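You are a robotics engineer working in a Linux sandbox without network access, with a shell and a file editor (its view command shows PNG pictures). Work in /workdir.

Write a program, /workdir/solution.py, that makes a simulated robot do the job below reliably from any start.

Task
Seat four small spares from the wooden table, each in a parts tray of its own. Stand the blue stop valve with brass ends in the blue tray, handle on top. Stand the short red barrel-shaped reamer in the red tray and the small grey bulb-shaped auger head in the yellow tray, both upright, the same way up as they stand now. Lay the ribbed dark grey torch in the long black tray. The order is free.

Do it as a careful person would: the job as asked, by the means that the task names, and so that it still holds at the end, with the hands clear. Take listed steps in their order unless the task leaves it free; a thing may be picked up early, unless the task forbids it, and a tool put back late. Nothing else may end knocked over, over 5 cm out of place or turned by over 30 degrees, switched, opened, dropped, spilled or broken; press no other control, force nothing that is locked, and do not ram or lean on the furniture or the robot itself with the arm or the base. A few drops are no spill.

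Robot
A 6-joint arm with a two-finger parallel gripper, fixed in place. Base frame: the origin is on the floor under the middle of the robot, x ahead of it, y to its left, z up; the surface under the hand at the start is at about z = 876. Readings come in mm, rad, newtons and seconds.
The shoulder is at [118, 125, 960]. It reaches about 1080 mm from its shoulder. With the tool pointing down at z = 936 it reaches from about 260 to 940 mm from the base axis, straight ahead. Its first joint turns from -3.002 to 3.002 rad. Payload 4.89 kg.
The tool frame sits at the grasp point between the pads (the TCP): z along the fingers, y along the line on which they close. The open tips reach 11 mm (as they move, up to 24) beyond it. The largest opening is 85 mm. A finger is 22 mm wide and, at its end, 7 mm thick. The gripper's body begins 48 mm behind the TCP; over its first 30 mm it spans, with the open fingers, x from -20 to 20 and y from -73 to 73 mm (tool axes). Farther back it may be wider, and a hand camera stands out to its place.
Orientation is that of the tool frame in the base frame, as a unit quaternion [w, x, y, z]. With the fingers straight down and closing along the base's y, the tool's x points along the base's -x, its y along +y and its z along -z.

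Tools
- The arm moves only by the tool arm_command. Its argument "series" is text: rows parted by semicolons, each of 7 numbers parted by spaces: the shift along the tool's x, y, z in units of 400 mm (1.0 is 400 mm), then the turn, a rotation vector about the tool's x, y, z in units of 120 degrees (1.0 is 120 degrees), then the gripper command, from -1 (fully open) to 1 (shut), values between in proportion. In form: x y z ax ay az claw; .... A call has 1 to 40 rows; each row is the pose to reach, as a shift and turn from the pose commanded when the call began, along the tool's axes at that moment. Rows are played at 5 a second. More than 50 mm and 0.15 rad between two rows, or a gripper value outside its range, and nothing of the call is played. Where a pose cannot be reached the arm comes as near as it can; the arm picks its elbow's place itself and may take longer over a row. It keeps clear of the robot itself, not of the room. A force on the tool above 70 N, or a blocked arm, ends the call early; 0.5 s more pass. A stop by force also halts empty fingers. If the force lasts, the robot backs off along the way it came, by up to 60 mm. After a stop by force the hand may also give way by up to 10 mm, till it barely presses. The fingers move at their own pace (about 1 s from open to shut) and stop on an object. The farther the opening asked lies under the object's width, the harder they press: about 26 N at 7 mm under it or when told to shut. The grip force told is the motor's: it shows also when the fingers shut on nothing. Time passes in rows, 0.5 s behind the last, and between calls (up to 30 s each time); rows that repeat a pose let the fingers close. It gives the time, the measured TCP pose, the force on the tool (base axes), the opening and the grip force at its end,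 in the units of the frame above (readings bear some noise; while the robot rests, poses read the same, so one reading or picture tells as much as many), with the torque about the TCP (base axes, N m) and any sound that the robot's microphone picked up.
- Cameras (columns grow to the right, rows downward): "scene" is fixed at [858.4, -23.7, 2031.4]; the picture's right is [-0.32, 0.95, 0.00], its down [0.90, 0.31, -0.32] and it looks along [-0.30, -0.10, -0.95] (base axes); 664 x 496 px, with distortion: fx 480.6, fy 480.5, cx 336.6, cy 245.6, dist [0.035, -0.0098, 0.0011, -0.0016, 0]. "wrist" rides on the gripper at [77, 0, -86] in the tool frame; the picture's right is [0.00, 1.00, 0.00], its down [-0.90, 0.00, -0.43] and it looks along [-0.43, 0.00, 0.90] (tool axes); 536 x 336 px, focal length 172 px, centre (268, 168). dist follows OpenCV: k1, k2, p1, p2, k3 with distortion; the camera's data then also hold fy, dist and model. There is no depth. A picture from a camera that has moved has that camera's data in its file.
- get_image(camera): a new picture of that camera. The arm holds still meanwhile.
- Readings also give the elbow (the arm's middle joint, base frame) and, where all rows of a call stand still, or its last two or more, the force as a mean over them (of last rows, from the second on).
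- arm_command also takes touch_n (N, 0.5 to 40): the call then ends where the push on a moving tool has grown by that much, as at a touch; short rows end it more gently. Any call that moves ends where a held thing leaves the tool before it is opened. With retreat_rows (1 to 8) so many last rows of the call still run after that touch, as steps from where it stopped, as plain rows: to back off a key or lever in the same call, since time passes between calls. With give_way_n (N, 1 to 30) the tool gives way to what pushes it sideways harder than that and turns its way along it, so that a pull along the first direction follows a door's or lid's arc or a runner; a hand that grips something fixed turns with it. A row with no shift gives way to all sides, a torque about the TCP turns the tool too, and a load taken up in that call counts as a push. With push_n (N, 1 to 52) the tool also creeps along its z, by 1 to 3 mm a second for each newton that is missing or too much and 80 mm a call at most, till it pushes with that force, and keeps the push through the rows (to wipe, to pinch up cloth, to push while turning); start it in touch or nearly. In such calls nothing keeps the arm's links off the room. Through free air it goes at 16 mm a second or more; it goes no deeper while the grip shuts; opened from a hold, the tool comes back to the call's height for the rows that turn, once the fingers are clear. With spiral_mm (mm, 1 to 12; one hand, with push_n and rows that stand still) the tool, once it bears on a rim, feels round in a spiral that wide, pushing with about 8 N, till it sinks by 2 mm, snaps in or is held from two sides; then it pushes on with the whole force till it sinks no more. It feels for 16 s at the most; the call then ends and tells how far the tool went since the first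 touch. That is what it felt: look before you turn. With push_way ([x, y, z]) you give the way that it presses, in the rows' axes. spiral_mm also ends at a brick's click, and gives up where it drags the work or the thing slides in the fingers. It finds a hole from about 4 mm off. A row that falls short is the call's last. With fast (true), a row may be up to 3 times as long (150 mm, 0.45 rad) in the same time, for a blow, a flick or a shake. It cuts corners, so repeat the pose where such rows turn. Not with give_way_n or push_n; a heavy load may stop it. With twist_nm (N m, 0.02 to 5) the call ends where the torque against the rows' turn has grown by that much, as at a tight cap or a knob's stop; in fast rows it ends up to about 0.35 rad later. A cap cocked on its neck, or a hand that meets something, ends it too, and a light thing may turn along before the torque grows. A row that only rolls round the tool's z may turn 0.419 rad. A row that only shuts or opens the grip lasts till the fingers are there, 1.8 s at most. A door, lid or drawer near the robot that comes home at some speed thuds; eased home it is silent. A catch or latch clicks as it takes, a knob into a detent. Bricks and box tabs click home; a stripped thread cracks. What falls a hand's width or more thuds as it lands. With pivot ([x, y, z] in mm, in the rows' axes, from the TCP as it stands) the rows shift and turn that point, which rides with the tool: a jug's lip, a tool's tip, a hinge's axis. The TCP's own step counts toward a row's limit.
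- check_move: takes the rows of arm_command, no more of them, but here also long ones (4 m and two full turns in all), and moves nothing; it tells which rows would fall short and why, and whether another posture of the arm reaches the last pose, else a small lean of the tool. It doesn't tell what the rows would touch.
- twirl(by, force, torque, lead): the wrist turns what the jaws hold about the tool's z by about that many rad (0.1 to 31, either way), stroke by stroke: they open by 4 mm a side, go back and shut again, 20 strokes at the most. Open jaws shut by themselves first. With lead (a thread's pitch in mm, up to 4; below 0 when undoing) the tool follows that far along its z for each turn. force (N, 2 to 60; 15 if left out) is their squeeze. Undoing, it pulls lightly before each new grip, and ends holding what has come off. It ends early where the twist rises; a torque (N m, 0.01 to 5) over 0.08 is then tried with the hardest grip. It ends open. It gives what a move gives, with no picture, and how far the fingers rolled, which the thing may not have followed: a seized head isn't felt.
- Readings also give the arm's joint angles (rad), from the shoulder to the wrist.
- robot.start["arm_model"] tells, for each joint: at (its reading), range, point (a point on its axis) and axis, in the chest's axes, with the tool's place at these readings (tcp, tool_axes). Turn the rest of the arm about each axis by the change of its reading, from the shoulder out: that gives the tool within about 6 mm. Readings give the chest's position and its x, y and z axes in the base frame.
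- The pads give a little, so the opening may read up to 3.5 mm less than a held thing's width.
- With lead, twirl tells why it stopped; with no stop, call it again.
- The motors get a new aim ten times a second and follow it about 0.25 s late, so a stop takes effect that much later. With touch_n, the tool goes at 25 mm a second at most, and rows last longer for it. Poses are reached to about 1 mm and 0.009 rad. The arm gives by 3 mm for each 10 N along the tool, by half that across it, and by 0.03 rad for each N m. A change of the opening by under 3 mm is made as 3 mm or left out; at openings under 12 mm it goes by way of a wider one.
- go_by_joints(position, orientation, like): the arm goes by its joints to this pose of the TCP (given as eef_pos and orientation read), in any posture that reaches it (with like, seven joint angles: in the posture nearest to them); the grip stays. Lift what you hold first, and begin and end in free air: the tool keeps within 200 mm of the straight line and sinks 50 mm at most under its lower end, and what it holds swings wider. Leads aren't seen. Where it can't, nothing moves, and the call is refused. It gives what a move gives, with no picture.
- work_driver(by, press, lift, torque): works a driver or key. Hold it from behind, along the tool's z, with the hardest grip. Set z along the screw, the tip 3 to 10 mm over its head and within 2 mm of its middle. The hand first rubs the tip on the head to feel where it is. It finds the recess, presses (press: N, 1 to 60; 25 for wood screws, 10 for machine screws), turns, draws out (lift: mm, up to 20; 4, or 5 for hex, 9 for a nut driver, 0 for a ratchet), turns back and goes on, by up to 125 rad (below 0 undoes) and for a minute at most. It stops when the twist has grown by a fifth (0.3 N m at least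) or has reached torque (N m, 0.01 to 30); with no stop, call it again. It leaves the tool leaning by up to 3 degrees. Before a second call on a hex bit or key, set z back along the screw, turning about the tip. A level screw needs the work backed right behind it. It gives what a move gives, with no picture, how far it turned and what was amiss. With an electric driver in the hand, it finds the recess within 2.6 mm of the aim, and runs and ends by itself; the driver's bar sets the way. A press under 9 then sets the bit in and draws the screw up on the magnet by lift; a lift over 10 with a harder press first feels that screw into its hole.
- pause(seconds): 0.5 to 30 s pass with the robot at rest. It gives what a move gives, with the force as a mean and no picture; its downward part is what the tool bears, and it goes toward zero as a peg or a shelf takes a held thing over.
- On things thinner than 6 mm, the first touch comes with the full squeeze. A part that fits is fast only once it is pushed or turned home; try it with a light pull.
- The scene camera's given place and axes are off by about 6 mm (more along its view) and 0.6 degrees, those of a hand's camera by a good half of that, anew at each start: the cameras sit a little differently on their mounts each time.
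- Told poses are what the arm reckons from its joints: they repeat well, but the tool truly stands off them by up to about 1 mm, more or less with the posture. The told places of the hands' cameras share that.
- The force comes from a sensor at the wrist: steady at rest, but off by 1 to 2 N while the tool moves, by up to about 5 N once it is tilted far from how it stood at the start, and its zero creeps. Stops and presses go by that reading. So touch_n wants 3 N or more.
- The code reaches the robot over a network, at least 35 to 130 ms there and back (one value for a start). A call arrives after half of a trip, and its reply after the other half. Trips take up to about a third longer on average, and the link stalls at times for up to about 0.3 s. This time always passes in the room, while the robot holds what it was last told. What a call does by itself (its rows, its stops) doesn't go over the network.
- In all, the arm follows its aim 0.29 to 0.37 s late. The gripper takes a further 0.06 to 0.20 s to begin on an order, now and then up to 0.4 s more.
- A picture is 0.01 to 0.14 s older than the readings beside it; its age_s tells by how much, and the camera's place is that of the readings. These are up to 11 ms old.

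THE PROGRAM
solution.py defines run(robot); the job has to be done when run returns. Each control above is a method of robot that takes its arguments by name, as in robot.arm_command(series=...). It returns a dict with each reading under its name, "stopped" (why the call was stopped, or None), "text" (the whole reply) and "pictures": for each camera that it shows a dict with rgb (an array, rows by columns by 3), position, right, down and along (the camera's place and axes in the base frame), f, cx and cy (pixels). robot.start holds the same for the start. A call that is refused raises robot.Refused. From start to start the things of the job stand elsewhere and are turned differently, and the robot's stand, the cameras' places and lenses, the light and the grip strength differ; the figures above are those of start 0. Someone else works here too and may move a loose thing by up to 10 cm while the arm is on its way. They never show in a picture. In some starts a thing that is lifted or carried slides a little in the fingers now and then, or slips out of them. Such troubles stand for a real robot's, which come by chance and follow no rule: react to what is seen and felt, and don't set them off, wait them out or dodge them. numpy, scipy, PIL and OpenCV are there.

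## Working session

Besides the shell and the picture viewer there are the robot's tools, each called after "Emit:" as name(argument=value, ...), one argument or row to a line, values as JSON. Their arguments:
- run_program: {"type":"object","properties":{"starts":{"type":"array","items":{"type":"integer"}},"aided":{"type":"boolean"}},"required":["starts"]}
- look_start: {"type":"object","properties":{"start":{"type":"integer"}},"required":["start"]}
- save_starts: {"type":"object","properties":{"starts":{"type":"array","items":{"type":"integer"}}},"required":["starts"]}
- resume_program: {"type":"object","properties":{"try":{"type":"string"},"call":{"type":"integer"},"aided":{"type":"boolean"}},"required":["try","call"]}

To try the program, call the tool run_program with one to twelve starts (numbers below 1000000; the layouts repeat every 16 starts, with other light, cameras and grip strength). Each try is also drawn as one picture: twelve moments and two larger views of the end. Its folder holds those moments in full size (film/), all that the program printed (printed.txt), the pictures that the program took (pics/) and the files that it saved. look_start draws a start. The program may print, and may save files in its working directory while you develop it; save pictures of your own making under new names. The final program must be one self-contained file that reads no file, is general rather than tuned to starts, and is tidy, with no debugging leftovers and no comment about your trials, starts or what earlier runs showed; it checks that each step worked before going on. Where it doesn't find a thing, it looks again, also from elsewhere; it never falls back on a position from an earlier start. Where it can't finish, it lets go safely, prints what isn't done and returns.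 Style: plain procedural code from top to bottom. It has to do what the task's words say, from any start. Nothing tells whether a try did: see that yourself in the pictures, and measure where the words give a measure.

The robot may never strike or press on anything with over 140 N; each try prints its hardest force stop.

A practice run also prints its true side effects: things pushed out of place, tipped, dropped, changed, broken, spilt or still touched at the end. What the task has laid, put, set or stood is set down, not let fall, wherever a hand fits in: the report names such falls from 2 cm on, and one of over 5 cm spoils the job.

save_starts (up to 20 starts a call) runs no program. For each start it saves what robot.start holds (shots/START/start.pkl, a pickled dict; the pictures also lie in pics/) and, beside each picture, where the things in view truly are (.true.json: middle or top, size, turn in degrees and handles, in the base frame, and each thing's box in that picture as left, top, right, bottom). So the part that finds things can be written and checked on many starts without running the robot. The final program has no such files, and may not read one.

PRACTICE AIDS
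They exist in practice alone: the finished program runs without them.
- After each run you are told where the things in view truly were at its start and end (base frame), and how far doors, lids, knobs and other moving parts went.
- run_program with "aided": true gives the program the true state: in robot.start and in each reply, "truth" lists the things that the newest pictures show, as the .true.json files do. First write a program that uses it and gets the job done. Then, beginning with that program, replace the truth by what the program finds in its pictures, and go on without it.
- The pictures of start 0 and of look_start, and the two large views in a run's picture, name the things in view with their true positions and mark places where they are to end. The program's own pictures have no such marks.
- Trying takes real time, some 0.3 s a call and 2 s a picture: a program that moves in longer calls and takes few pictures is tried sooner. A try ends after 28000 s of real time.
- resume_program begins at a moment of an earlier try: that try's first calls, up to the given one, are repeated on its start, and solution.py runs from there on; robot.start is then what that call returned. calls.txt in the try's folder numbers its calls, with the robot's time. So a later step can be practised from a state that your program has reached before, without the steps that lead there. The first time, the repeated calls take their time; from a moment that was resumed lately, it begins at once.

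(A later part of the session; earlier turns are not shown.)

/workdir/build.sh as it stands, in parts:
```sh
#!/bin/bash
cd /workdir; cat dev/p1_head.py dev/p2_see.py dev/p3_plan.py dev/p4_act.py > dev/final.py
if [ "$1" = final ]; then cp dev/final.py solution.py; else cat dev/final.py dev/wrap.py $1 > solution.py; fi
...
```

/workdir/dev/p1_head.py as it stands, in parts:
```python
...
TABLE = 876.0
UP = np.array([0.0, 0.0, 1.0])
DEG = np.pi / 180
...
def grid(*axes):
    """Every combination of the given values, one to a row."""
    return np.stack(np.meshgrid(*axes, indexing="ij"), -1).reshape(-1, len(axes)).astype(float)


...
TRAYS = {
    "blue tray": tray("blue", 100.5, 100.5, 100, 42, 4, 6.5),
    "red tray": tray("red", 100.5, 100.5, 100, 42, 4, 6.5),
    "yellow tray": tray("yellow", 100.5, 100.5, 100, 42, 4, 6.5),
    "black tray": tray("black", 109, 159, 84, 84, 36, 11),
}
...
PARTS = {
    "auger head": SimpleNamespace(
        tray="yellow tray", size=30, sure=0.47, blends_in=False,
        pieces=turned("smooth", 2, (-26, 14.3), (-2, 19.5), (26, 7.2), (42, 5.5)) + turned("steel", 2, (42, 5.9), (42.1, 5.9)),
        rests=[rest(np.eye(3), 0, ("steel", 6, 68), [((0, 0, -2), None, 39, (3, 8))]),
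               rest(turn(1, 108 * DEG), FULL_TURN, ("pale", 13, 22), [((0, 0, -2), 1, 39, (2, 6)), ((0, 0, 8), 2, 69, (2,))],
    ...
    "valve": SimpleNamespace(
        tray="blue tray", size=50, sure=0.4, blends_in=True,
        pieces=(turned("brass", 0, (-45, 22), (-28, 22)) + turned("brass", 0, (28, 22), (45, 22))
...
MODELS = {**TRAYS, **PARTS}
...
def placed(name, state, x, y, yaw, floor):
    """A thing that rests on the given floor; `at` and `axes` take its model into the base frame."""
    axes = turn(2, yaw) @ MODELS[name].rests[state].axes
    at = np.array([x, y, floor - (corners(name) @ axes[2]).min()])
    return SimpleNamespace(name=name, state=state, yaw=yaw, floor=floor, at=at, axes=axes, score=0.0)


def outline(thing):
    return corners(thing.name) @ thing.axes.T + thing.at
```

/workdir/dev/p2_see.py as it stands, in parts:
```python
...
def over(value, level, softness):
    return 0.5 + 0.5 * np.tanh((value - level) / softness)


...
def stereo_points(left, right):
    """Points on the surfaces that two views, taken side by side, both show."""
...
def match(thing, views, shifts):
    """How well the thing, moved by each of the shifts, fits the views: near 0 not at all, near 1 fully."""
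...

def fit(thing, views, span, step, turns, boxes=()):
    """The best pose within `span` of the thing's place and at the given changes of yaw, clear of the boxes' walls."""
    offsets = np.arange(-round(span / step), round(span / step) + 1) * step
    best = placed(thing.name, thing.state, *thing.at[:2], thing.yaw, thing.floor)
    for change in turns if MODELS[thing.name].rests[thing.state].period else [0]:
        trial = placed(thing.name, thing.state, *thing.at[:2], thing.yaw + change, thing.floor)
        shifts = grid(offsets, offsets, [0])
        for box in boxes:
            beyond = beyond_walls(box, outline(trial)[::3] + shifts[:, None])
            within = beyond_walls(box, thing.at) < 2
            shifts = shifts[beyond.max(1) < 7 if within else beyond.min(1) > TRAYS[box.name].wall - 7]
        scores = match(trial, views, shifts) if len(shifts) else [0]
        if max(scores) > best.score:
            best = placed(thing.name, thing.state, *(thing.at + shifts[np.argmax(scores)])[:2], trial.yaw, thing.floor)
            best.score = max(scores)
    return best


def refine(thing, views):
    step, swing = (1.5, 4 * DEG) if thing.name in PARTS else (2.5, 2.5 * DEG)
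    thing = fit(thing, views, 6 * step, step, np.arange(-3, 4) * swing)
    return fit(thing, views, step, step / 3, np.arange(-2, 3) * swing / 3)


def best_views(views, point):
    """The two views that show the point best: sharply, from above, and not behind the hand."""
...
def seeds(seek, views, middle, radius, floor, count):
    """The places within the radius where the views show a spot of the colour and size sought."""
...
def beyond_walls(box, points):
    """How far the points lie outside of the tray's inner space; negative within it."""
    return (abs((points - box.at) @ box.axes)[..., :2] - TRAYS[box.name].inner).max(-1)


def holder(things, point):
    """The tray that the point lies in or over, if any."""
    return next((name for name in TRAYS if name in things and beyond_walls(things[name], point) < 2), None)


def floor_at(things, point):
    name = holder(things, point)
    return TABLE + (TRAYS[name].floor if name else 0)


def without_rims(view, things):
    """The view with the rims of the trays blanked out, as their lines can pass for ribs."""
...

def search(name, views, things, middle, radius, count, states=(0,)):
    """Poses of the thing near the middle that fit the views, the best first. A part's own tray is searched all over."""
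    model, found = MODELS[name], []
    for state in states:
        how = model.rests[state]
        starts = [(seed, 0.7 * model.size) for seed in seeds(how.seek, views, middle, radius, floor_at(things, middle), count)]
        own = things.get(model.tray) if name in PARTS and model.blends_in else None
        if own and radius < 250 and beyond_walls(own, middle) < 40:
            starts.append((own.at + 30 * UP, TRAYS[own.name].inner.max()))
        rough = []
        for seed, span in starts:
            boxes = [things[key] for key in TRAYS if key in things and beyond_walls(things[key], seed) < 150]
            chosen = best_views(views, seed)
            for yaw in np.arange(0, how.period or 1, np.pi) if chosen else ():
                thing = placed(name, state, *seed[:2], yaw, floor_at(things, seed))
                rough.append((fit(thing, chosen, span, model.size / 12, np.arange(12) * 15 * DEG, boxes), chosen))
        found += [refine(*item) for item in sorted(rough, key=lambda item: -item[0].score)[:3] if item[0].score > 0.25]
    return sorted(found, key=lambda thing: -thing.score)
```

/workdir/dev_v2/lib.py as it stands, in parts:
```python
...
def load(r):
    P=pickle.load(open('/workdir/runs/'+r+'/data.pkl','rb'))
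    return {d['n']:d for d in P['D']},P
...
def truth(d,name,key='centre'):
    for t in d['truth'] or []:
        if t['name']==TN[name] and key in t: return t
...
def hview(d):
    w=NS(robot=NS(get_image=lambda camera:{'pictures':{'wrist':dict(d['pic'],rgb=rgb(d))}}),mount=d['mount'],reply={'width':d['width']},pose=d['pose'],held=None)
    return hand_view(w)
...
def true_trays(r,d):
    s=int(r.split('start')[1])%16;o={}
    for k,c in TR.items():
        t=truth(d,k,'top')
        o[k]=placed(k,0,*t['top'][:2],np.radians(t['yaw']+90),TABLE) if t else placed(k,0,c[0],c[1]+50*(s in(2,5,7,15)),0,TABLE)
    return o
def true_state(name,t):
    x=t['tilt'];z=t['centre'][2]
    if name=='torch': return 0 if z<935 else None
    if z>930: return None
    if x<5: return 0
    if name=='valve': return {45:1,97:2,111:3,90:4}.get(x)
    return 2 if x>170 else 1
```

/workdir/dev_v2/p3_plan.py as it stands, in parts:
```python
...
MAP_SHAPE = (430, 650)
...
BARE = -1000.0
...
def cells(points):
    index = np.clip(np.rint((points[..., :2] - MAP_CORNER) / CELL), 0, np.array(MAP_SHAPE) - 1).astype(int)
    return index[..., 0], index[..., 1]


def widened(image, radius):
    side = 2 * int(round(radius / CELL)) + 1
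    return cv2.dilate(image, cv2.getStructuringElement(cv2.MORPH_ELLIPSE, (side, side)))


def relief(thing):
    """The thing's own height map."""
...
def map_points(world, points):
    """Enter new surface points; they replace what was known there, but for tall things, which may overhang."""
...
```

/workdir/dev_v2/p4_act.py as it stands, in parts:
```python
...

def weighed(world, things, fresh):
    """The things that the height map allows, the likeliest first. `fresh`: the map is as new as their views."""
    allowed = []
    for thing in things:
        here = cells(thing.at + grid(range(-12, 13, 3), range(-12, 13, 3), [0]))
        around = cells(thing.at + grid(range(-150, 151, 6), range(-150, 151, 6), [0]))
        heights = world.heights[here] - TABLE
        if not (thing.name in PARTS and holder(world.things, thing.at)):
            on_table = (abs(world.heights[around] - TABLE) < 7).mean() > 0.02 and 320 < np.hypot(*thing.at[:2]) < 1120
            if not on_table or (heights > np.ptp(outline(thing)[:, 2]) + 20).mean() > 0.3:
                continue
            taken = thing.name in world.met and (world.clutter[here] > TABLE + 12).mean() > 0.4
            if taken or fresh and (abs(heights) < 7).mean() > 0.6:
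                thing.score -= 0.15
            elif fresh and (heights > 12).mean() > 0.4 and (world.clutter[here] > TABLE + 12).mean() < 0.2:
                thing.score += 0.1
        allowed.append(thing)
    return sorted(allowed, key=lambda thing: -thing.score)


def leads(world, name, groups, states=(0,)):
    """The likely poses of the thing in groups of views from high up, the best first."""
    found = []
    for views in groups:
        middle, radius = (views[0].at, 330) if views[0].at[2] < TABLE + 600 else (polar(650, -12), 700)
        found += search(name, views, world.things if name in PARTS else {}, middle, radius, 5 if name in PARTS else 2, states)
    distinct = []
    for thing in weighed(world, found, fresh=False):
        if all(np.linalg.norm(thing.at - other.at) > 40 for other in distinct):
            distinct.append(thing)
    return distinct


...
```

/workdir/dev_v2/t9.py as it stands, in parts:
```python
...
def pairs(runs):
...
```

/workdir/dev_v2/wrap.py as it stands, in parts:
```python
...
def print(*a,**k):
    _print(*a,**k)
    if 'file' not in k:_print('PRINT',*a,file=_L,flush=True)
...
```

```bash
cd /workdir && python3 - <<'E'
def sub(p,a,b):
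    s=open(p).read();assert s.count(a)==1,(p,a,s.count(a));open(p,'w').write(s.replace(a,b))
def between(p,a,b,new):
    s=open(p).read();i=s.index(a);j=s.index(b,i) if b else len(s);open(p,'w').write(s[:i]+new+s[j:])
P1='dev/p1_head.py';P2='dev/p2_see.py';P3='dev/p3_plan.py';P4='dev/p4_act.py'
between(P2,'def fit(thing','def refine(','''def clear_of_walls(thing, things, shifts, slack):
    """For each of the shifts, whether the thing then lies on one side of every tray wall."""
    clear = np.ones(len(shifts), bool)
    for box in (things[name] for name in TRAYS if name in things and beyond_walls(things[name], thing.at) < 150):
        beyond = beyond_walls(box, outline(thing)[::3] + shifts[:, None])
        within = beyond_walls(box, thing.at) < 2
        clear &= beyond.max(1) < slack if within else beyond.min(1) > TRAYS[box.name].wall - slack
    return clear


def fit(thing, views, things, span, step, turns):
    """The best pose within `span` of the thing's place and at the given changes of yaw."""
    offsets = np.arange(-round(span / step), round(span / step) + 1) * step
    best = placed(thing.name, thing.state, *thing.at[:2], thing.yaw, thing.floor)
    for change in turns if MODELS[thing.name].rests[thing.state].period else [0]:
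        trial = placed(thing.name, thing.state, *thing.at[:2], thing.yaw + change, thing.floor)
        shifts = grid(offsets, offsets, [0])
        shifts = shifts[clear_of_walls(trial, things, shifts, 7)]
        scores = match(trial, views, shifts) if len(shifts) else [0]
        if max(scores) > best.score:
            best = placed(thing.name, thing.state, *(thing.at + shifts[np.argmax(scores)])[:2], trial.yaw, thing.floor)
            best.score = max(scores)
    return best


''')
sub(P2,'fit(thing, views, 6 * step,','fit(thing, views, {}, 6 * step,')
sub(P2,'fit(thing, views, step, step / 3','fit(thing, views, {}, step, step / 3')
between(P2,'def search(',None,'''def fits(name, state, views, things, starts):
    """The best poses of the thing in one of its rests, from starts that each give a place and a span."""
    model, rough = MODELS[name], []
    for seed, span in starts:
        chosen = best_views(views, seed)
        for yaw in np.arange(0, model.rests[state].period or 1, np.pi) if chosen else ():
            thing = placed(name, state, *seed[:2], yaw, floor_at(things, seed))
            rough.append((fit(thing, chosen, things, span, model.size / 12, np.arange(12) * 15 * DEG), chosen))
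    found = [refine(*item) for item in sorted(rough, key=lambda item: -item[0].score)[:3] if item[0].score > 0.25]
    return [thing for thing in found if clear_of_walls(thing, things, np.zeros((1, 3)), 10)[0]]


def search(name, views, things, middle, radius, count, states=(0,)):
    """Poses of the thing near the middle that fit the views, the best first. A part's own tray is searched all over."""
    model, found = MODELS[name], []
    own = things.get(model.tray) if name in PARTS and model.blends_in else None
    for state in states:
        spots = seeds(model.rests[state].seek, views, middle, radius, floor_at(things, middle), count)
        starts = [(spot, 0.7 * model.size) for spot in spots]
        if own and radius < 250 and beyond_walls(own, middle) < 40:
            starts.append((own.at + 30 * UP, TRAYS[own.name].inner.max()))
        found += fits(name, state, views, things, starts)
    return sorted(found, key=lambda thing: -thing.score)
''')
sub(P1,'tray="blue tray", size=50, sure=0.4, blends_in=True','tray="blue tray", size=50, sure=0.4, blends_in=True')
between(P4,'def weighed(','def leads(','''def share_of(heights, low, high):
    return np.mean((heights > TABLE + low) & (heights < TABLE + high)) if len(heights) else 0.0


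def weighed(world, things, points=np.zeros((0, 3))):
    """The things that the heights allow, the likeliest first; `points` are surface points from their own views.

    A part that was met before is likelier near its last place, and as a new bump on what was bare table.
    """
    allowed = []
    for thing in things:
        here = cells(thing.at + grid(range(-12, 13, 3), range(-12, 13, 3), [0]))
        around = cells(thing.at + grid(range(-150, 151, 6), range(-150, 151, 6), [0]))
        under = points[np.linalg.norm(points[:, :2] - thing.at[:2], axis=1) < 14, 2]
        if not (thing.name in PARTS and holder(world.things, thing.at)):
            on_table = share_of(world.heights[around], -7, 7) > 0.02 and 320 < np.hypot(*thing.at[:2]) < 1120
            if not on_table or share_of(world.heights[here], np.ptp(outline(thing)[:, 2]) + 20, 1000) > 0.3:
                continue
            was_bare = share_of(world.clutter[here], -12, 12)
            if len(under) > 60 and share_of(under, -10, 7) > 0.7:
                thing.score -= 0.15
            elif was_bare > 0.7 and share_of(under, 12, 110) > 0.5:
                thing.score += 0.1
            elif was_bare < 0.3 and thing.name in world.met:
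                thing.score -= 0.12
        if thing.name in world.met:
            thing.score -= max(np.linalg.norm((thing.at - world.places[thing.name][0])[:2]) - 150, 0) / 2000
        allowed.append(thing)
    return sorted(allowed, key=lambda thing: -thing.score)


''')
sub(P4,'weighed(world, found, fresh=False)','weighed(world, found)')
E
./build.sh; cat > dev/t12.py <<'E'
from t9 import *
import functools
@functools.lru_cache(2)
def survey_map(r):
    f=f'/workdir/dev/cl_{r}.npy'
    if os.path.exists(f): return np.load(f)
    D,_=load(r);S=[k for k in sorted(D) if 'survey' in D[k]['who'] and D[k]['cam']=='wrist'];w=NS(heights=np.full(MAP_SHAPE,BARE,np.float32))
    for k in S:D[k]['mount']=D[max(D)]['mount']
    for i,j in zip(S[::2],S[1::2]): map_points(w,stereo_points(hview(D[i]),hview(D[j])))
    np.save(f,w.heights);return w.heights
def one(c):
    r,n,name=c;D,P=load(r);d=D[n];t=truth(d,name);vs=[hview(d),hview(D[n+2])];T=true_trays(r,d);st=true_state(name,t)
    pts=stereo_points(*vs);cl=survey_map(r).copy();w=NS(heights=cl.copy(),clutter=cl,things=T,met={name},places={})
    t0=next(truth(x,name) for x in D.values() if truth(x,name));p=placed(name,0,*t0['centre'][:2],np.radians(t0['yaw']),TABLE)
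    w.clutter[widened(relief(p),12)>BARE]=TABLE
    map_points(w,pts)
    t0=time.time();vs=[without_rims(v,T) for v in vs];mid=np.r_[(vs[0].at+vs[1].at)[:2]/2,896];w.places[name]=[mid]
    f=weighed(w,search(name,vs,T,mid,190,5,range(len(PARTS[name].rests))),pts)
    e=lambda p:np.linalg.norm((p.at-t['centre'])[:2])
    good=[p for p in f if p.state==st and e(p)<14];wrong=[p for p in f if p.state!=st and e(p)<40];false=[p for p in f if e(p)>=40]
    g=lambda l:l[0].score if l else 0
    return (name,st,holder(T,np.array(t['centre'])) or 'table',r,n,g(good),g(wrong),g(false),e(good[0]) if good else -1,time.time()-t0,false[0] if false else None)
if __name__=='__main__':
    runs=sorted(os.path.basename(x) for p in sys.argv[2:] for x in glob.glob('/workdir/runs/'+p))
    Pool(2).map(survey_map.__wrapped__,[]) 
    C=[c for c in pairs(runs) if sys.argv[1]=='all' or c[2][:5] in sys.argv[1]];print(len(C))
    for r in runs: survey_map(r)
    R=Pool(2).map(one,C,1);K={}
    for x in R:K.setdefault(x[:3],[]).append(x)
    for k,v in sorted(K.items()):
        a=np.array([x[5:10] for x in v]);print(*k,len(v),'true %.2f-%.2f-%.2f'%(a[:,0].min(),np.median(a[:,0]),a[:,0].max()),'other %.2f false %.2f'%(a[:,1].max(),a[:,2].max()),'margin %.2f'%(a[:,0]-a[:,1:3].max(1)).min(),'err %.1f t %.1f'%(a[:,3].max(),a[:,4].mean()))
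        for x in v:
            if x[5]<max(x[6:8])+0.03 or x[7]>0.85*PARTS[k[0]].sure+.03:print('     ',x[3],x[4],np.round(x[5:8],2).tolist(),x[10] and (x[10].state,x[10].at))
E
sed -i "s/if x<5: return 0/if x<5: return 0/; s/return {45:1,97:2,111:3,90:4}.get(x)/return {45:1,97:2,98:2,111:3,90:4}.get(x)/" dev/lib.py; sed -i 's/    Pool(2).map(survey_map.__wrapped__,\[\]) //' dev/t12.py; time python3 dev/t12.py all '011_start[14]' '014*'
```

```text
1289 solution.py
128
auger head 0 table 11 true 0.68-0.73-0.76 other 0.00 false 0.41 margin 0.35 err 5.1 t 2.3
auger head 0 yellow tray 9 true 0.47-0.57-0.60 other 0.48 false 0.20 margin -0.01 err 6.3 t 2.1
      014_start5 270 [0.47, 0.48, 0.0] None
auger head 1 table 26 true 0.00-0.65-0.76 other 0.47 false 0.42 margin -0.26 err 13.2 t 2.5
      014_start6 45 [0.0, 0.0, 0.26] (1, array([ 785.3, -181.8,  894.6]))
auger head 1 yellow tray 1 true 0.49-0.49-0.49 other 0.31 false 0.24 margin 0.18 err 6.1 t 2.1
reamer 0 red tray 8 true 0.62-0.65-0.68 other 0.30 false 0.44 margin 0.21 err 2.9 t 7.8
reamer 0 table 13 true 0.87-0.95-0.99 other 0.72 false 0.54 margin 0.23 err 4.8 t 2.4
      011_start4 148 [0.99, 0.55, 0.54] (1, array([761.8, 221.7, 901.5]))
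reamer 1 table 2 true 0.77-0.90-1.04 other 0.61 false 0.45 margin 0.16 err 1.4 t 1.3
reamer 2 red tray 1 true 0.59-0.59-0.59 other 0.00 false 0.47 margin 0.12 err 4.3 t 8.9
reamer 2 table 4 true 0.62-0.67-0.70 other 0.64 false 0.30 margin 0.04 err 1.3 t 3.0
torch 0 black tray 14 true 0.45-0.50-0.59 other 0.00 false 0.43 margin 0.07 err 3.6 t 3.3
      011_start1 373 [0.52, 0.0, 0.42] (0, array([ 459.1, -404.2,  931.5]))
      011_start1 385 [0.57, 0.0, 0.42] (0, array([ 353.3, -351. ,  931.5]))
      011_start4 241 [0.5, 0.0, 0.43] (0, array([ 473.3, -420.4,  931.5]))
      011_start4 262 [0.59, 0.0, 0.42] (0, array([ 352.9, -351.4,  931.5]))
torch 0 table 7 true 0.83-0.88-0.91 other 0.00 false 0.56 margin 0.30 err 2.9 t 2.6
      011_start1 263 [0.88, 0.0, 0.55] (0, array([ 746.3, -545.9,  895.5]))
      011_start1 274 [0.88, 0.0, 0.56] (0, array([ 750.3, -549.4,  895.5]))
      011_start4 168 [0.91, 0.0, 0.56] (0, array([ 748.7, -548.5,  895.5]))
      011_start4 180 [0.88, 0.0, 0.56] (0, array([ 741. , -549.1,  895.5]))
      014_start5 371 [0.83, 0.0, 0.54] (0, array([ 746.7, -496.8,  895.5]))
valve 0 blue tray 10 true 0.48-0.54-0.60 other 0.47 false 0.39 margin 0.09 err 2.7 t 14.6
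      011_start1 239 [0.53, 0.4, 0.39] (4, array([ 578.3, -255. ,  921. ]))
valve 0 table 11 true 0.59-0.72-0.84 other 0.63 false 0.00 margin 0.07 err 3.7 t 6.1
valve 2 blue tray 2 true 0.55-0.56-0.57 other 0.55 false 0.00 margin 0.02 err 9.7 t 11.1
      014_start3 115 [0.57, 0.55, 0.0] None
valve 2 table 2 true 0.78-0.79-0.81 other 0.69 false 0.29 margin 0.09 err 8.7 t 8.3
valve 3 blue tray 7 true 0.44-0.52-0.54 other 0.47 false 0.00 margin 0.05 err 13.1 t 13.4
real	6m2.091s
user	11m38.583s
sys	0m5.389s
```

```bash
cd /workdir; ls; wc -l dev/p*.py; cat build.sh; cat dev/p1_head.py
```

```text
__pycache__
build.sh
dev
dev_v1
dev_v2
pics
runs
shots
solution.py
start0
tab.py
  142 dev/p1_head.py
  329 dev/p2_see.py
  327 dev/p3_plan.py
  415 dev/p4_act.py
 1213 total
#!/bin/bash
cd /workdir; cat dev/p1_head.py dev/p2_see.py dev/p3_plan.py dev/p4_act.py > dev/final.py
if [ "$1" = final ]; then cp dev/final.py solution.py; else cat dev/final.py dev/wrap.py $1 > solution.py; fi
python3 -m py_compile solution.py && wc -l solution.py
"""Seat a stop valve, a reamer, an auger head and a torch, each in its own parts tray.

Parts and trays are found by fitting shape models to the pictures. Pairs of hand-camera pictures
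give a height map, and grips, set-downs and paths are planned clear of it. Units: mm, rad, N.
"""
import itertools
from types import SimpleNamespace

import cv2
import numpy as np
from scipy.optimize import minimize
from scipy.spatial import cKDTree
from scipy.spatial.transform import Rotation

TABLE = 876.0
UP = np.array([0.0, 0.0, 1.0])
DEG = np.pi / 180
FULL_TURN = 2 * np.pi


# ---------------------------------------------------------------- geometry

def turn(axis, angle):
    """Rotation matrices about the x (0), y (1) or z (2) axis, for one angle or an array of them."""
    angle = np.asarray(angle, float)
    vectors = angle.reshape(-1, 1) * np.eye(3)[axis]
    return Rotation.from_rotvec(vectors).as_matrix().reshape(angle.shape + (3, 3))


def wrap(angle):
    return (angle + np.pi) % FULL_TURN - np.pi


def grid(*axes):
    """Every combination of the given values, one to a row."""
    return np.stack(np.meshgrid(*axes, indexing="ij"), -1).reshape(-1, len(axes)).astype(float)


def ring(axis, level, radius, count=16):
    angles = np.arange(count) * FULL_TURN / count
    return np.roll(np.c_[np.full(count, level), radius * np.cos(angles), radius * np.sin(angles)], axis, 1)


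def turned(colour, axis, *profile):
    """Convex pieces of a round body; the profile lists (place along the axis, radius)."""
    rings = [ring(axis, level, radius) for level, radius in profile]
    return [(colour, np.vstack(pair)) for pair in zip(rings, rings[1:])]


def block(colour, *spans):
    return [(colour, grid(*spans))]


# ---------------------------------------------------------------- the things of the job

def rest(axes, period, seek, grips=(), grain=None, paint=None, then=0):
    """A way of resting: the thing's axes, and the period of its look in yaw (0 if it is round).

    seek: the colour, radius and height of a spot by which it is noticed.
    grips: each a point, the axis to close along (None for any level line), the width there, and
    the heights over the floor that the fingertips may take.
    grain: a colour that shows stripes, and the axis across them.
    paint: colours that look different in this rest. then: the rest to bring it into next.
    """
    grips = [SimpleNamespace(point=np.array(point, float), closing=closing, width=width, tips=tips)
             for point, closing, width, tips in grips]
    return SimpleNamespace(axes=axes, period=period, seek=seek, grips=grips, grain=grain, paint=paint or {}, then=then)


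def tray(colour, half_x, half_y, height, front, floor, wall):
    """An open box that stands on its origin, with the wall on its -x side `front` high."""
    xs, ys = (-half_x, half_x), (-half_y, half_y)
    pieces = (block(colour, xs, ys, (0, floor))
              + block(colour, xs, (-half_y, wall - half_y), (0, height))
              + block(colour, xs, (half_y - wall, half_y), (0, height))
              + block(colour, (half_x - wall, half_x), ys, (0, height))
              + block(colour, (-half_x, wall - half_x), ys, (0, front)))
    return SimpleNamespace(pieces=pieces, rests=[rest(np.eye(3), FULL_TURN, (colour, 0.6 * half_y, 45))], size=half_y,
                           sure=0.48, inner=np.array([half_x, half_y]) - wall, wall=wall, height=height, floor=floor)


TRAYS = {
    "blue tray": tray("blue", 100.5, 100.5, 100, 42, 4, 6.5),
    "red tray": tray("red", 100.5, 100.5, 100, 42, 4, 6.5),
    "yellow tray": tray("yellow", 100.5, 100.5, 100, 42, 4, 6.5),
    "black tray": tray("black", 109, 159, 84, 84, 36, 11),
}

# The first rest of each part is the one that it has to end in; the others are those after a fall.
# sure: the fit from which on it counts as found. blends_in: it has much the colour of its tray.
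PARTS = {
    "auger head": SimpleNamespace(
        tray="yellow tray", size=30, sure=0.47, blends_in=False,
        pieces=turned("smooth", 2, (-26, 14.3), (-2, 19.5), (26, 7.2), (42, 5.5)) + turned("steel", 2, (42, 5.9), (42.1, 5.9)),
        rests=[rest(np.eye(3), 0, ("steel", 6, 68), [((0, 0, -2), None, 39, (3, 8))]),
               rest(turn(1, 108 * DEG), FULL_TURN, ("pale", 13, 22), [((0, 0, -2), 1, 39, (2, 6)), ((0, 0, 8), 2, 69, (2,))],
                    paint={"smooth": "pale", "steel": "pale"})]),
    "valve": SimpleNamespace(
        tray="blue tray", size=50, sure=0.4, blends_in=True,
        pieces=(turned("brass", 0, (-45, 22), (-28, 22)) + turned("brass", 0, (28, 22), (45, 22))
                + turned("navy", 0, (-28, 19), (0, 19), (28, 19)) + turned("navy", 2, (10, 14), (34, 14))
                + turned("brass", 2, (34, 7), (42, 7)) + turned("navy", 2, (42, 13), (55, 11))
                + block("navy", (-25, 25), (-6, 6), (55, 70))),
        rests=[rest(np.eye(3), np.pi, ("navy", 14, 45), [((0, 0, 30), 1, 28, (39,)), ((0, 0, 60), 0, 50, (62,))]),
               rest(turn(0, 45 * DEG), FULL_TURN, ("navy", 14, 40),
                    [((0, 0, 62), 0, 50, (45, 52)), ((34, 0, 0), 1, 44, (3, 10)), ((-34, 0, 0), 1, 44, (3, 10))]),
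               rest(turn(0, 97 * DEG), FULL_TURN, ("navy", 14, 25),
                    [((0, 0, 62), 0, 50, (2,)), ((34, 0, 0), 2, 44, (3, 10)), ((-34, 0, 0), 2, 44, (3, 10))]),
               rest(turn(1, 111 * DEG), FULL_TURN, ("brass", 16, 88), [((-36, 0, 0), 1, 44, (67,))]),
               rest(turn(1, 90 * DEG), FULL_TURN, ("brass", 16, 88), [((-36, 0, 0), 1, 44, (65,))])]),
    "reamer": SimpleNamespace(
        tray="red tray", size=30, sure=0.57, blends_in=True,
        pieces=(turned("plain red", 2, (-25.1, 24), (-25, 24)) + turned("red", 2, (-25, 24), (-19, 25.5), (19, 25.5), (25, 23))
                + turned("grey", 2, (25, 19.5), (25.1, 19.5))),
        rests=[rest(np.eye(3), 0, ("red", 22, 35), [((0, 0, 2), None, 50, (5, 15, 24))]),
               rest(turn(1, 90 * DEG), FULL_TURN, ("red", 22, 30), [((0, 0, 0), 1, 51, (3, 10)), ((0, 0, 0), 2, 50, (6, 14))],
                    grain=("red", 1)),
               rest(turn(1, 180 * DEG), 0, ("red", 22, 35), [((0, 0, 0), None, 50, (5, 15))], then=1)]),
    "torch": SimpleNamespace(
        tray="black tray", size=55, sure=0.45, blends_in=True,
        pieces=(turned("matt", 0, (25, 20), (55, 20)) + turned("matt", 0, (1, 15.5), (25, 15.5))
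                + turned("ribs", 0, (-50, 16.5), (1, 16.5)) + turned("matt", 0, (-55, 15), (-50, 15))),
        rests=[rest(turn(1, -3.5 * DEG), FULL_TURN, ("dark", 14, 25), [((4, 0, 0), 1, 32, (2, 6))], grain=("ribs", 0))]),
}
MODELS = {**TRAYS, **PARTS}


def corners(name):
    return np.vstack([points for _, points in MODELS[name].pieces])


def placed(name, state, x, y, yaw, floor):
    """A thing that rests on the given floor; `at` and `axes` take its model into the base frame."""
    axes = turn(2, yaw) @ MODELS[name].rests[state].axes
    at = np.array([x, y, floor - (corners(name) @ axes[2]).min()])
    return SimpleNamespace(name=name, state=state, yaw=yaw, floor=floor, at=at, axes=axes, score=0.0)


def outline(thing):
    return corners(thing.name) @ thing.axes.T + thing.at
```

```bash
cd /workdir; cat dev/p2_see.py
```

```text
# ---------------------------------------------------------------- pictures

def make_view(picture, mount=np.zeros(3)):
    """A picture as a pinhole view; `mount` corrects the camera's place along its own axes."""
    lens = np.array([[picture["f"], 0, picture["cx"] - 0.5],
                     [0, picture.get("fy", picture["f"]), picture["cy"] - 0.5], [0, 0, 1]])
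    rgb = np.ascontiguousarray(picture["rgb"])
    if picture.get("dist") is not None:
        rgb = cv2.undistort(rgb, lens, np.array(picture["dist"], float))
    axes = np.array([picture["right"], picture["down"], picture["along"]], float)
    return SimpleNamespace(rgb=rgb, lens=lens, axes=axes, at=np.array(picture["position"]) + mount @ axes,
                           maps=feature_maps(rgb))


def over(value, level, softness):
    return 0.5 + 0.5 * np.tanh((value - level) / softness)


def blurred(image, sigma):
    return cv2.GaussianBlur(image, (0, 0), sigma)


def usual(image, steps):
    """The median over each pixel's wider surroundings, to so many steps for a unit."""
    return cv2.medianBlur(np.uint8(np.clip(image * steps, 0, 255)), 71) / steps


def slope_maps(kind, dx, dy, total):
    """The direction of the slopes as the cosine and sine of twice its angle, weighed against the `total` of their energy."""
    xx, xy, yy = (np.atleast_3d(product).mean(2) for product in (dx * dx, dx * dy, dy * dy))
    energy = total(xx + yy)
    return {kind + " cos": (xx - yy) / energy, kind + " sin": 2 * xy / energy}


def feature_maps(rgb):
    """Per pixel: how well each colour fits, the direction of edges and of stripes, and whether the pixel counts."""
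    log = np.log(rgb.astype(np.float32) + 8)
    red, light, blue = np.moveaxis(blurred(log, 0.6), 2, 0)
    red, blue = red - light, blue - light
    tint = np.hypot(red - 0.03, blue - 0.03)
    ground = usual(tint, 80)
    rough = np.sqrt(blurred((light - blurred(light, 1.2)) ** 2, 1.0))
    mean = blurred(light, 2.0)
    maps = {
        "red": over(red, 0.55, 0.15) * over(blue, -0.7, 0.2),
        "blue": over(-red, 0.35, 0.15) * over(blue, 0.2, 0.1),
        "navy": over(blue, 0.5, 0.1) * over(-red, 0.2, 0.15),
        "yellow": over(-blue, 0.9, 0.2),
        "brass": over(-blue, 0.48, 0.12) * over(0.6, red, 0.1),
        "black": over(4.45, light, 0.15) * over(0.3, tint, 0.08),
        "matt": over(4.45, light, 0.15) * over(0.3, tint, 0.08) * over(usual(light, 40) - light, 0.2, 0.12),
        "dark": over(4.6, mean, 0.15) * over(blue, -0.16, 0.06) * over(0.3, tint, 0.08),
        "ribs": over(0.3, tint, 0.08) * over(blue, -0.18, 0.06) * over(mean, 3.75, 0.15) * over(5.0, mean, 0.15),
        "grey": over(0.3, tint, 0.1) * over(blue, -0.14, 0.06),
        "steel": over(0.17, tint, 0.06) * over(light, 4.6, 0.25) * over(light - blurred(light, 7), 0.05, 0.08),
        "pale": over(0.6 * ground, tint, 0.04 + 0.15 * ground) * over(light, 4.0, 0.2) * over(0.05, rough, 0.02),
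        "smooth": over(0.014, rough, 0.008) * over(light, 3.6, 0.3),
        "seen": rgb.max(2) > 0,
    }
    maps["plain red"] = maps["red"] * over(blurred(log[..., 0], 1.0) - blurred(log[..., 0], 9), -0.03, 0.03)
    dx, dy = (cv2.Sobel(blurred(log, 0.8), cv2.CV_32F, 1 - k, k) / 8 for k in (0, 1))
    dx, dy = (d + 2 * (d - d.mean(2, keepdims=True)) for d in (dx, dy))
    maps |= slope_maps("edge", dx, dy, lambda e: (cv2.dilate(e, np.ones((3, 3))) + cv2.dilate(e, np.ones((5, 5)))) / 2 + 0.03 ** 2)
    fine = log[..., 0] - blurred(log[..., 0], 1.2)
    dx, dy = (cv2.Scharr(fine, cv2.CV_32F, 1 - k, k) / 32 for k in (0, 1))
    least = np.where(maps["red"] > 0.5, 0.004, 0.02)
    maps |= slope_maps("grain", dx, dy, lambda e: blurred(e, 2.5) + least ** 2)
    for key in ("grain cos", "grain sin"):
        maps[key] = blurred(np.clip(maps[key], -1.5, 1.5), 1.5)
    return {key: np.float32(value) for key, value in maps.items()}


def blanked(view, clear):
    return SimpleNamespace(**{**vars(view), "maps": {key: image * clear for key, image in view.maps.items()}})


def project(view, points):
    pixels = (points - view.at) @ (view.lens @ view.axes).T
    return pixels[..., :2] / np.maximum(pixels[..., 2:], 1)


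def back_project(view, pixels, depth):
    rays = np.c_[pixels, np.ones(len(pixels))] @ np.linalg.inv(view.lens).T
    return view.at + (rays * depth[:, None]) @ view.axes


def sample(image, pixels):
    """The image's values at a two-dimensional array of pixel positions; 0 outside of it."""
    return cv2.remap(image, np.float32(pixels), None, cv2.INTER_LINEAR)


def fill_hull(image, pixels, value):
    cv2.fillConvexPoly(image, cv2.convexHull(np.int32(np.clip(pixels, -2e4, 2e4) * 16)), value, shift=4)


def finger_offset(views, at, axes, opening):
    """The error of the hand camera's place, from where the fingertips stand in its pictures."""
    view = views[0]
    image = blurred(np.float32(np.sqrt(np.median([v.rgb.mean(2) for v in views], axis=0))), 0.7)
    half, steps = opening / 2 - 0.4, np.linspace(0.15, 0.85, 10)[:, None]
    points, normals = [], []
    for side in (-1, 1):
        tip = np.array([[9.3, half + 7, -1], [9.3, half + 7, 9], [9.3, half, 9], [-9.3, half, 9], [-9.3, half, -16]])
        tip = (tip * [1, side, 1]) @ axes.T + at
        for a, b in zip(tip, tip[1:]):
            du, dv = project(view, b) - project(view, a)
            points.append(a + steps * (b - a))
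            normals.append(np.tile(side * np.array([-dv, du]) / np.hypot(du, dv), (len(steps), 1)))
    points, normals = np.array(points), np.array(normals)

    def cost(shift):
        pixels = project(view, points - shift @ view.axes)
        return np.mean(sample(image, pixels - normals) - sample(image, pixels + normals)) + 0.004 * shift @ shift

    first = min(grid(range(-9, 10), range(-9, 10), (-4, 0, 4)), key=cost)
    best = minimize(cost, first, method="Nelder-Mead", options={"initial_simplex": first + 0.7 * np.eye(4, 3)})
    return best.x if best.fun < -1 else np.zeros(3)


def stereo_points(left, right):
    """Points on the surfaces that two views, taken side by side, both show."""
    if (right.at - left.at) @ left.axes[0] < 0:
        left, right = right, left
    base = np.linalg.norm(right.at - left.at)
    across = (right.at - left.at) / base
    down = np.cross(left.axes[2], across)
    down /= np.linalg.norm(down)
    reach = 16 * int(np.ceil(left.lens[0, 0] * base / 90 / 16))
    lens = left.lens + [[0, 0, reach], [0, 0, 0], [0, 0, 0]]
    common = SimpleNamespace(at=left.at, lens=lens, axes=np.array([across, down, np.cross(across, down)]))
    rows, columns = left.rgb.shape[0], left.rgb.shape[1] + reach

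    def rectified(view, image):
        return cv2.warpPerspective(image, lens @ common.axes @ view.axes.T @ np.linalg.inv(view.lens), (columns, rows))

    a, b = rectified(left, left.rgb), rectified(right, right.rgb)
    matcher = cv2.StereoSGBM_create(0, reach, 5, P1=400, P2=2400, disp12MaxDiff=1, preFilterCap=31, uniquenessRatio=15,
                                    speckleWindowSize=80, speckleRange=1, mode=cv2.STEREO_SGBM_MODE_HH)
    shift = matcher.compute(a, b) / 16
    pixels = np.dstack(np.meshgrid(np.arange(columns), np.arange(rows))).astype(float)
    partners = pixels - shift[..., None] * [1, 0]
    slope_a, slope_b = (cv2.Sobel(np.float32(image.mean(2)), cv2.CV_32F, 1, 0) / 8 for image in (a, sample(b, partners)))
    ab, aa, bb = (cv2.blur(product, (7, 7)) for product in (slope_a * slope_b, slope_a ** 2, slope_b ** 2))
    good = ((shift > 4) & (ab > 0.7 * np.sqrt((aa + 0.3) * (bb + 0.3))) & (rectified(left, left.maps["seen"]) > 0.99)
            & (sample(rectified(right, right.maps["seen"]), partners) > 0.99))
    depth = lens[0, 0] * base / shift[good]
    points = back_project(common, pixels[good], depth)
    spacing = cKDTree(points).query(points, k=[13])[0][:, 0]
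    return points[(spacing < 3.5 * depth / lens[0, 0]) & (np.linalg.norm(points - left.at, axis=1) < 620)]


# ---------------------------------------------------------------- finding things

def contour(view, points, spacing):
    """Points along the silhouette of a convex piece, with the step in the picture from each to the next."""
    hull = points[cv2.convexHull(np.float32(project(view, points)), returnPoints=False)[:, 0]]
    hull = np.vstack([hull, hull[0]])
    run = np.r_[0, np.cumsum(np.linalg.norm(np.diff(hull, axis=0), axis=1))]
    marks = np.arange(spacing / 2, run[-1], spacing)
    behind, ahead = (np.stack([np.interp(marks + side, run, axis) for axis in hull.T], 1) for side in (-0.2, 0.2))
    return behind, project(view, ahead) - project(view, behind)


def probes(thing, view):
    """What the view should show of the thing: a list of (map name, points in space, weights)."""
    model, size = MODELS[thing.name], 160
    how = model.rests[thing.state]
    pieces = [(how.paint.get(colour, colour), points @ thing.axes.T + thing.at) for colour, points in model.pieces]
    pieces.sort(key=lambda piece: -np.linalg.norm(piece[1].mean(0) - view.at))
    extent = np.clip(project(view, outline(thing)), -100, 750)
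    scale = 0.8 * size / max(np.ptp(extent, axis=0).max(), 1)
    low = extent.min(0) - 0.1 * size / scale
    index = np.zeros((size, size), np.uint8)
    for k, (_, points) in enumerate(pieces):
        fill_hull(index, (project(view, points) - low) * scale, k + 1)
    depths = np.array([0] + [(points.mean(0) - view.at) @ view.axes[2] for _, points in pieces])
    masks = {colour: np.float32([False] + [c == colour for c, _ in pieces])[index] for colour, _ in pieces}
    cores = {colour: np.argwhere(cv2.erode(mask, np.ones((5, 5)))) for colour, mask in masks.items()}
    shares = {colour: len(core) ** 0.15 for colour, core in cores.items() if len(core) > 10}
    found = []
    for colour, share in shares.items():
        share /= sum(shares.values())
        row, column = cores[colour][np.linspace(0, len(cores[colour]) - 1, 37).astype(int)].T
        core = back_project(view, np.c_[column, row] / scale + low, depths[index[row, column]])
        found.append((colour, core, np.full(37, 0.3 * share / 37)))
        if how.grain and how.grain[0] == colour:
            du, dv = project(view, thing.at + thing.axes[:, how.grain[1]]) - project(view, thing.at)
            found += slopes("grain", core, np.arctan2(dv, du), np.full(37, 0.5 * share / 37))
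        edge, steps = map(np.vstack, zip(*(contour(view, points, model.size / 11) for c, points in pieces if c == colour)))
        lengths = np.linalg.norm(steps, axis=1) + 1e-9
        pixels, normals = project(view, edge), steps[:, ::-1] * [1, -1] / lengths[:, None]
        inside, outside = (sample(masks[colour], ((pixels - low) * scale + side * normals)[None])[0] for side in (-2, 3))
        keep = (inside > 0.5) & (outside < 0.5)
        if keep.any():
            edge, pixels, normals, weights = edge[keep], pixels[keep], normals[keep], share * lengths[keep] / lengths[keep].sum()
            found += [("seen", edge, weights)] + slopes("edge", edge, np.arctan2(normals[:, 1], normals[:, 0]), 0.6 * weights)
            for offset, worth in ((-1.5, 0.2), (1.5, -0.25)):
                found.append((colour, back_project(view, pixels + offset * normals, (edge - view.at) @ view.axes[2]), worth * weights))
    return found


def slopes(kind, points, angles, weights):
    """Probes for edges whose brightness changes along the given directions in the picture."""
    return [(kind + " cos", points, weights * np.cos(2 * angles)), (kind + " sin", points, weights * np.sin(2 * angles))]


def match(thing, views, shifts):
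    """How well the thing, moved by each of the shifts, fits the views: near 0 not at all, near 1 fully."""
    fit, seen = np.zeros(len(shifts)), np.zeros(len(shifts))
    for view in views:
        for key, points, weights in probes(thing, view):
            total = seen if key == "seen" else fit
            total += sample(view.maps[key], project(view, points + shifts[:, None])) @ weights
    return fit / np.maximum(seen, 0.75 * len(views))


def clear_of_walls(thing, things, shifts, slack):
    """For each of the shifts, whether the thing then lies on one side of every tray wall."""
    clear = np.ones(len(shifts), bool)
    for box in (things[name] for name in TRAYS if name in things and beyond_walls(things[name], thing.at) < 150):
        beyond = beyond_walls(box, outline(thing)[::3] + shifts[:, None])
        within = beyond_walls(box, thing.at) < 2
        clear &= beyond.max(1) < slack if within else beyond.min(1) > TRAYS[box.name].wall - slack
    return clear


def fit(thing, views, things, span, step, turns):
    """The best pose within `span` of the thing's place and at the given changes of yaw."""
    offsets = np.arange(-round(span / step), round(span / step) + 1) * step
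    best = placed(thing.name, thing.state, *thing.at[:2], thing.yaw, thing.floor)
    for change in turns if MODELS[thing.name].rests[thing.state].period else [0]:
        trial = placed(thing.name, thing.state, *thing.at[:2], thing.yaw + change, thing.floor)
        shifts = grid(offsets, offsets, [0])
        shifts = shifts[clear_of_walls(trial, things, shifts, 7)]
        scores = match(trial, views, shifts) if len(shifts) else [0]
        if max(scores) > best.score:
            best = placed(thing.name, thing.state, *(thing.at + shifts[np.argmax(scores)])[:2], trial.yaw, thing.floor)
            best.score = max(scores)
    return best


def refine(thing, views):
    step, swing = (1.5, 4 * DEG) if thing.name in PARTS else (2.5, 2.5 * DEG)
    thing = fit(thing, views, {}, 6 * step, step, np.arange(-3, 4) * swing)
    return fit(thing, views, {}, step, step / 3, np.arange(-2, 3) * swing / 3)


def best_views(views, point):
    """The two views that show the point best: sharply, from above, and not behind the hand."""
    def worth(view):
        ray = point - view.at
        patch = project(view, point + grid((-25, 0, 25), (-25, 0, 25), [0]))[None]
        return sample(view.maps["seen"], patch).mean() ** 2 * view.lens[0, 0] * ray[2] ** 2 / np.linalg.norm(ray) ** 3

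    return [view for view in sorted(views, key=worth, reverse=True)[:2] if worth(view) > 0.03]


def seeds(seek, views, middle, radius, floor, count):
    """The places within the radius where the views show a spot of the colour and size sought."""
    colour, spot, height = seek
    cell = max(2.0, spot / 6)
    offsets = np.arange(-radius - 3 * spot, radius + 3 * spot, cell)
    points = (grid(offsets, offsets, [0]) + [*middle[:2], floor + height]).reshape(len(offsets), -1, 3)
    total, seen = 0, 0
    for view in views:
        pixels = project(view, points)
        steep = ((view.at[2] - points[..., 2]) / np.linalg.norm(points - view.at, axis=2)) ** 4
        total = total + steep * sample(view.maps[colour], pixels)
        seen = seen + steep * sample(view.maps["seen"], pixels)
    plan = np.float32(total / (seen + 0.05))
    spots = blurred(plan, 0.6 * spot / cell) - blurred(plan, 1.8 * spot / cell)
    side = 2 * int(1.5 * spot / cell) + 1
    peaks = (spots == cv2.dilate(spots, np.ones((side, side)))) & (spots > 0.02)
    peaks &= np.linalg.norm(points[..., :2] - middle[:2], axis=2) < radius
    return points[peaks][np.argsort(-spots[peaks])[:count]]


def beyond_walls(box, points):
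    """How far the points lie outside of the tray's inner space; negative within it."""
    return (abs((points - box.at) @ box.axes)[..., :2] - TRAYS[box.name].inner).max(-1)


def holder(things, point):
    """The tray that the point lies in or over, if any."""
    return next((name for name in TRAYS if name in things and beyond_walls(things[name], point) < 2), None)


def floor_at(things, point):
    name = holder(things, point)
    return TABLE + (TRAYS[name].floor if name else 0)


def without_rims(view, things):
    """The view with the rims of the trays blanked out, as their lines can pass for ribs."""
    rows, columns = view.rgb.shape[:2]
    rays = back_project(view, grid(range(rows), range(columns))[:, ::-1], np.ones(rows * columns)) - view.at
    clear = np.ones(len(rays), bool)
    for box in (things[name] for name in TRAYS if name in things):
        camera, directions = (view.at - box.at) @ box.axes, rays @ box.axes
        for _, wall in TRAYS[box.name].pieces[1:]:
            (left, near, _), (right, far, top) = wall.min(0) - [5, 5, 0], wall.max(0) + [5, 5, 0]
            x, y = (camera[k] + directions[:, k] * (top - camera[2]) / directions[:, 2] for k in (0, 1))
            clear &= (x < left) | (x > right) | (y < near) | (y > far)
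    return blanked(view, clear.reshape(rows, columns))


def fits(name, state, views, things, starts):
    """The best poses of the thing in one of its rests, from starts that each give a place and a span."""
    model, rough = MODELS[name], []
    for seed, span in starts:
        chosen = best_views(views, seed)
        for yaw in np.arange(0, model.rests[state].period or 1, np.pi) if chosen else ():
            thing = placed(name, state, *seed[:2], yaw, floor_at(things, seed))
            rough.append((fit(thing, chosen, things, span, model.size / 12, np.arange(12) * 15 * DEG), chosen))
    found = [refine(*item) for item in sorted(rough, key=lambda item: -item[0].score)[:3] if item[0].score > 0.25]
    return [thing for thing in found if clear_of_walls(thing, things, np.zeros((1, 3)), 10)[0]]


def search(name, views, things, middle, radius, count, states=(0,)):
    """Poses of the thing near the middle that fit the views, the best first. A part's own tray is searched all over."""
    model, found = MODELS[name], []
    own = things.get(model.tray) if name in PARTS and model.blends_in else None
    for state in states:
        spots = seeds(model.rests[state].seek, views, middle, radius, floor_at(things, middle), count)
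        starts = [(spot, 0.7 * model.size) for spot in spots]
        if own and radius < 250 and beyond_walls(own, middle) < 40:
            starts.append((own.at + 30 * UP, TRAYS[own.name].inner.max()))
        found += fits(name, state, views, things, starts)
    return sorted(found, key=lambda thing: -thing.score)
```

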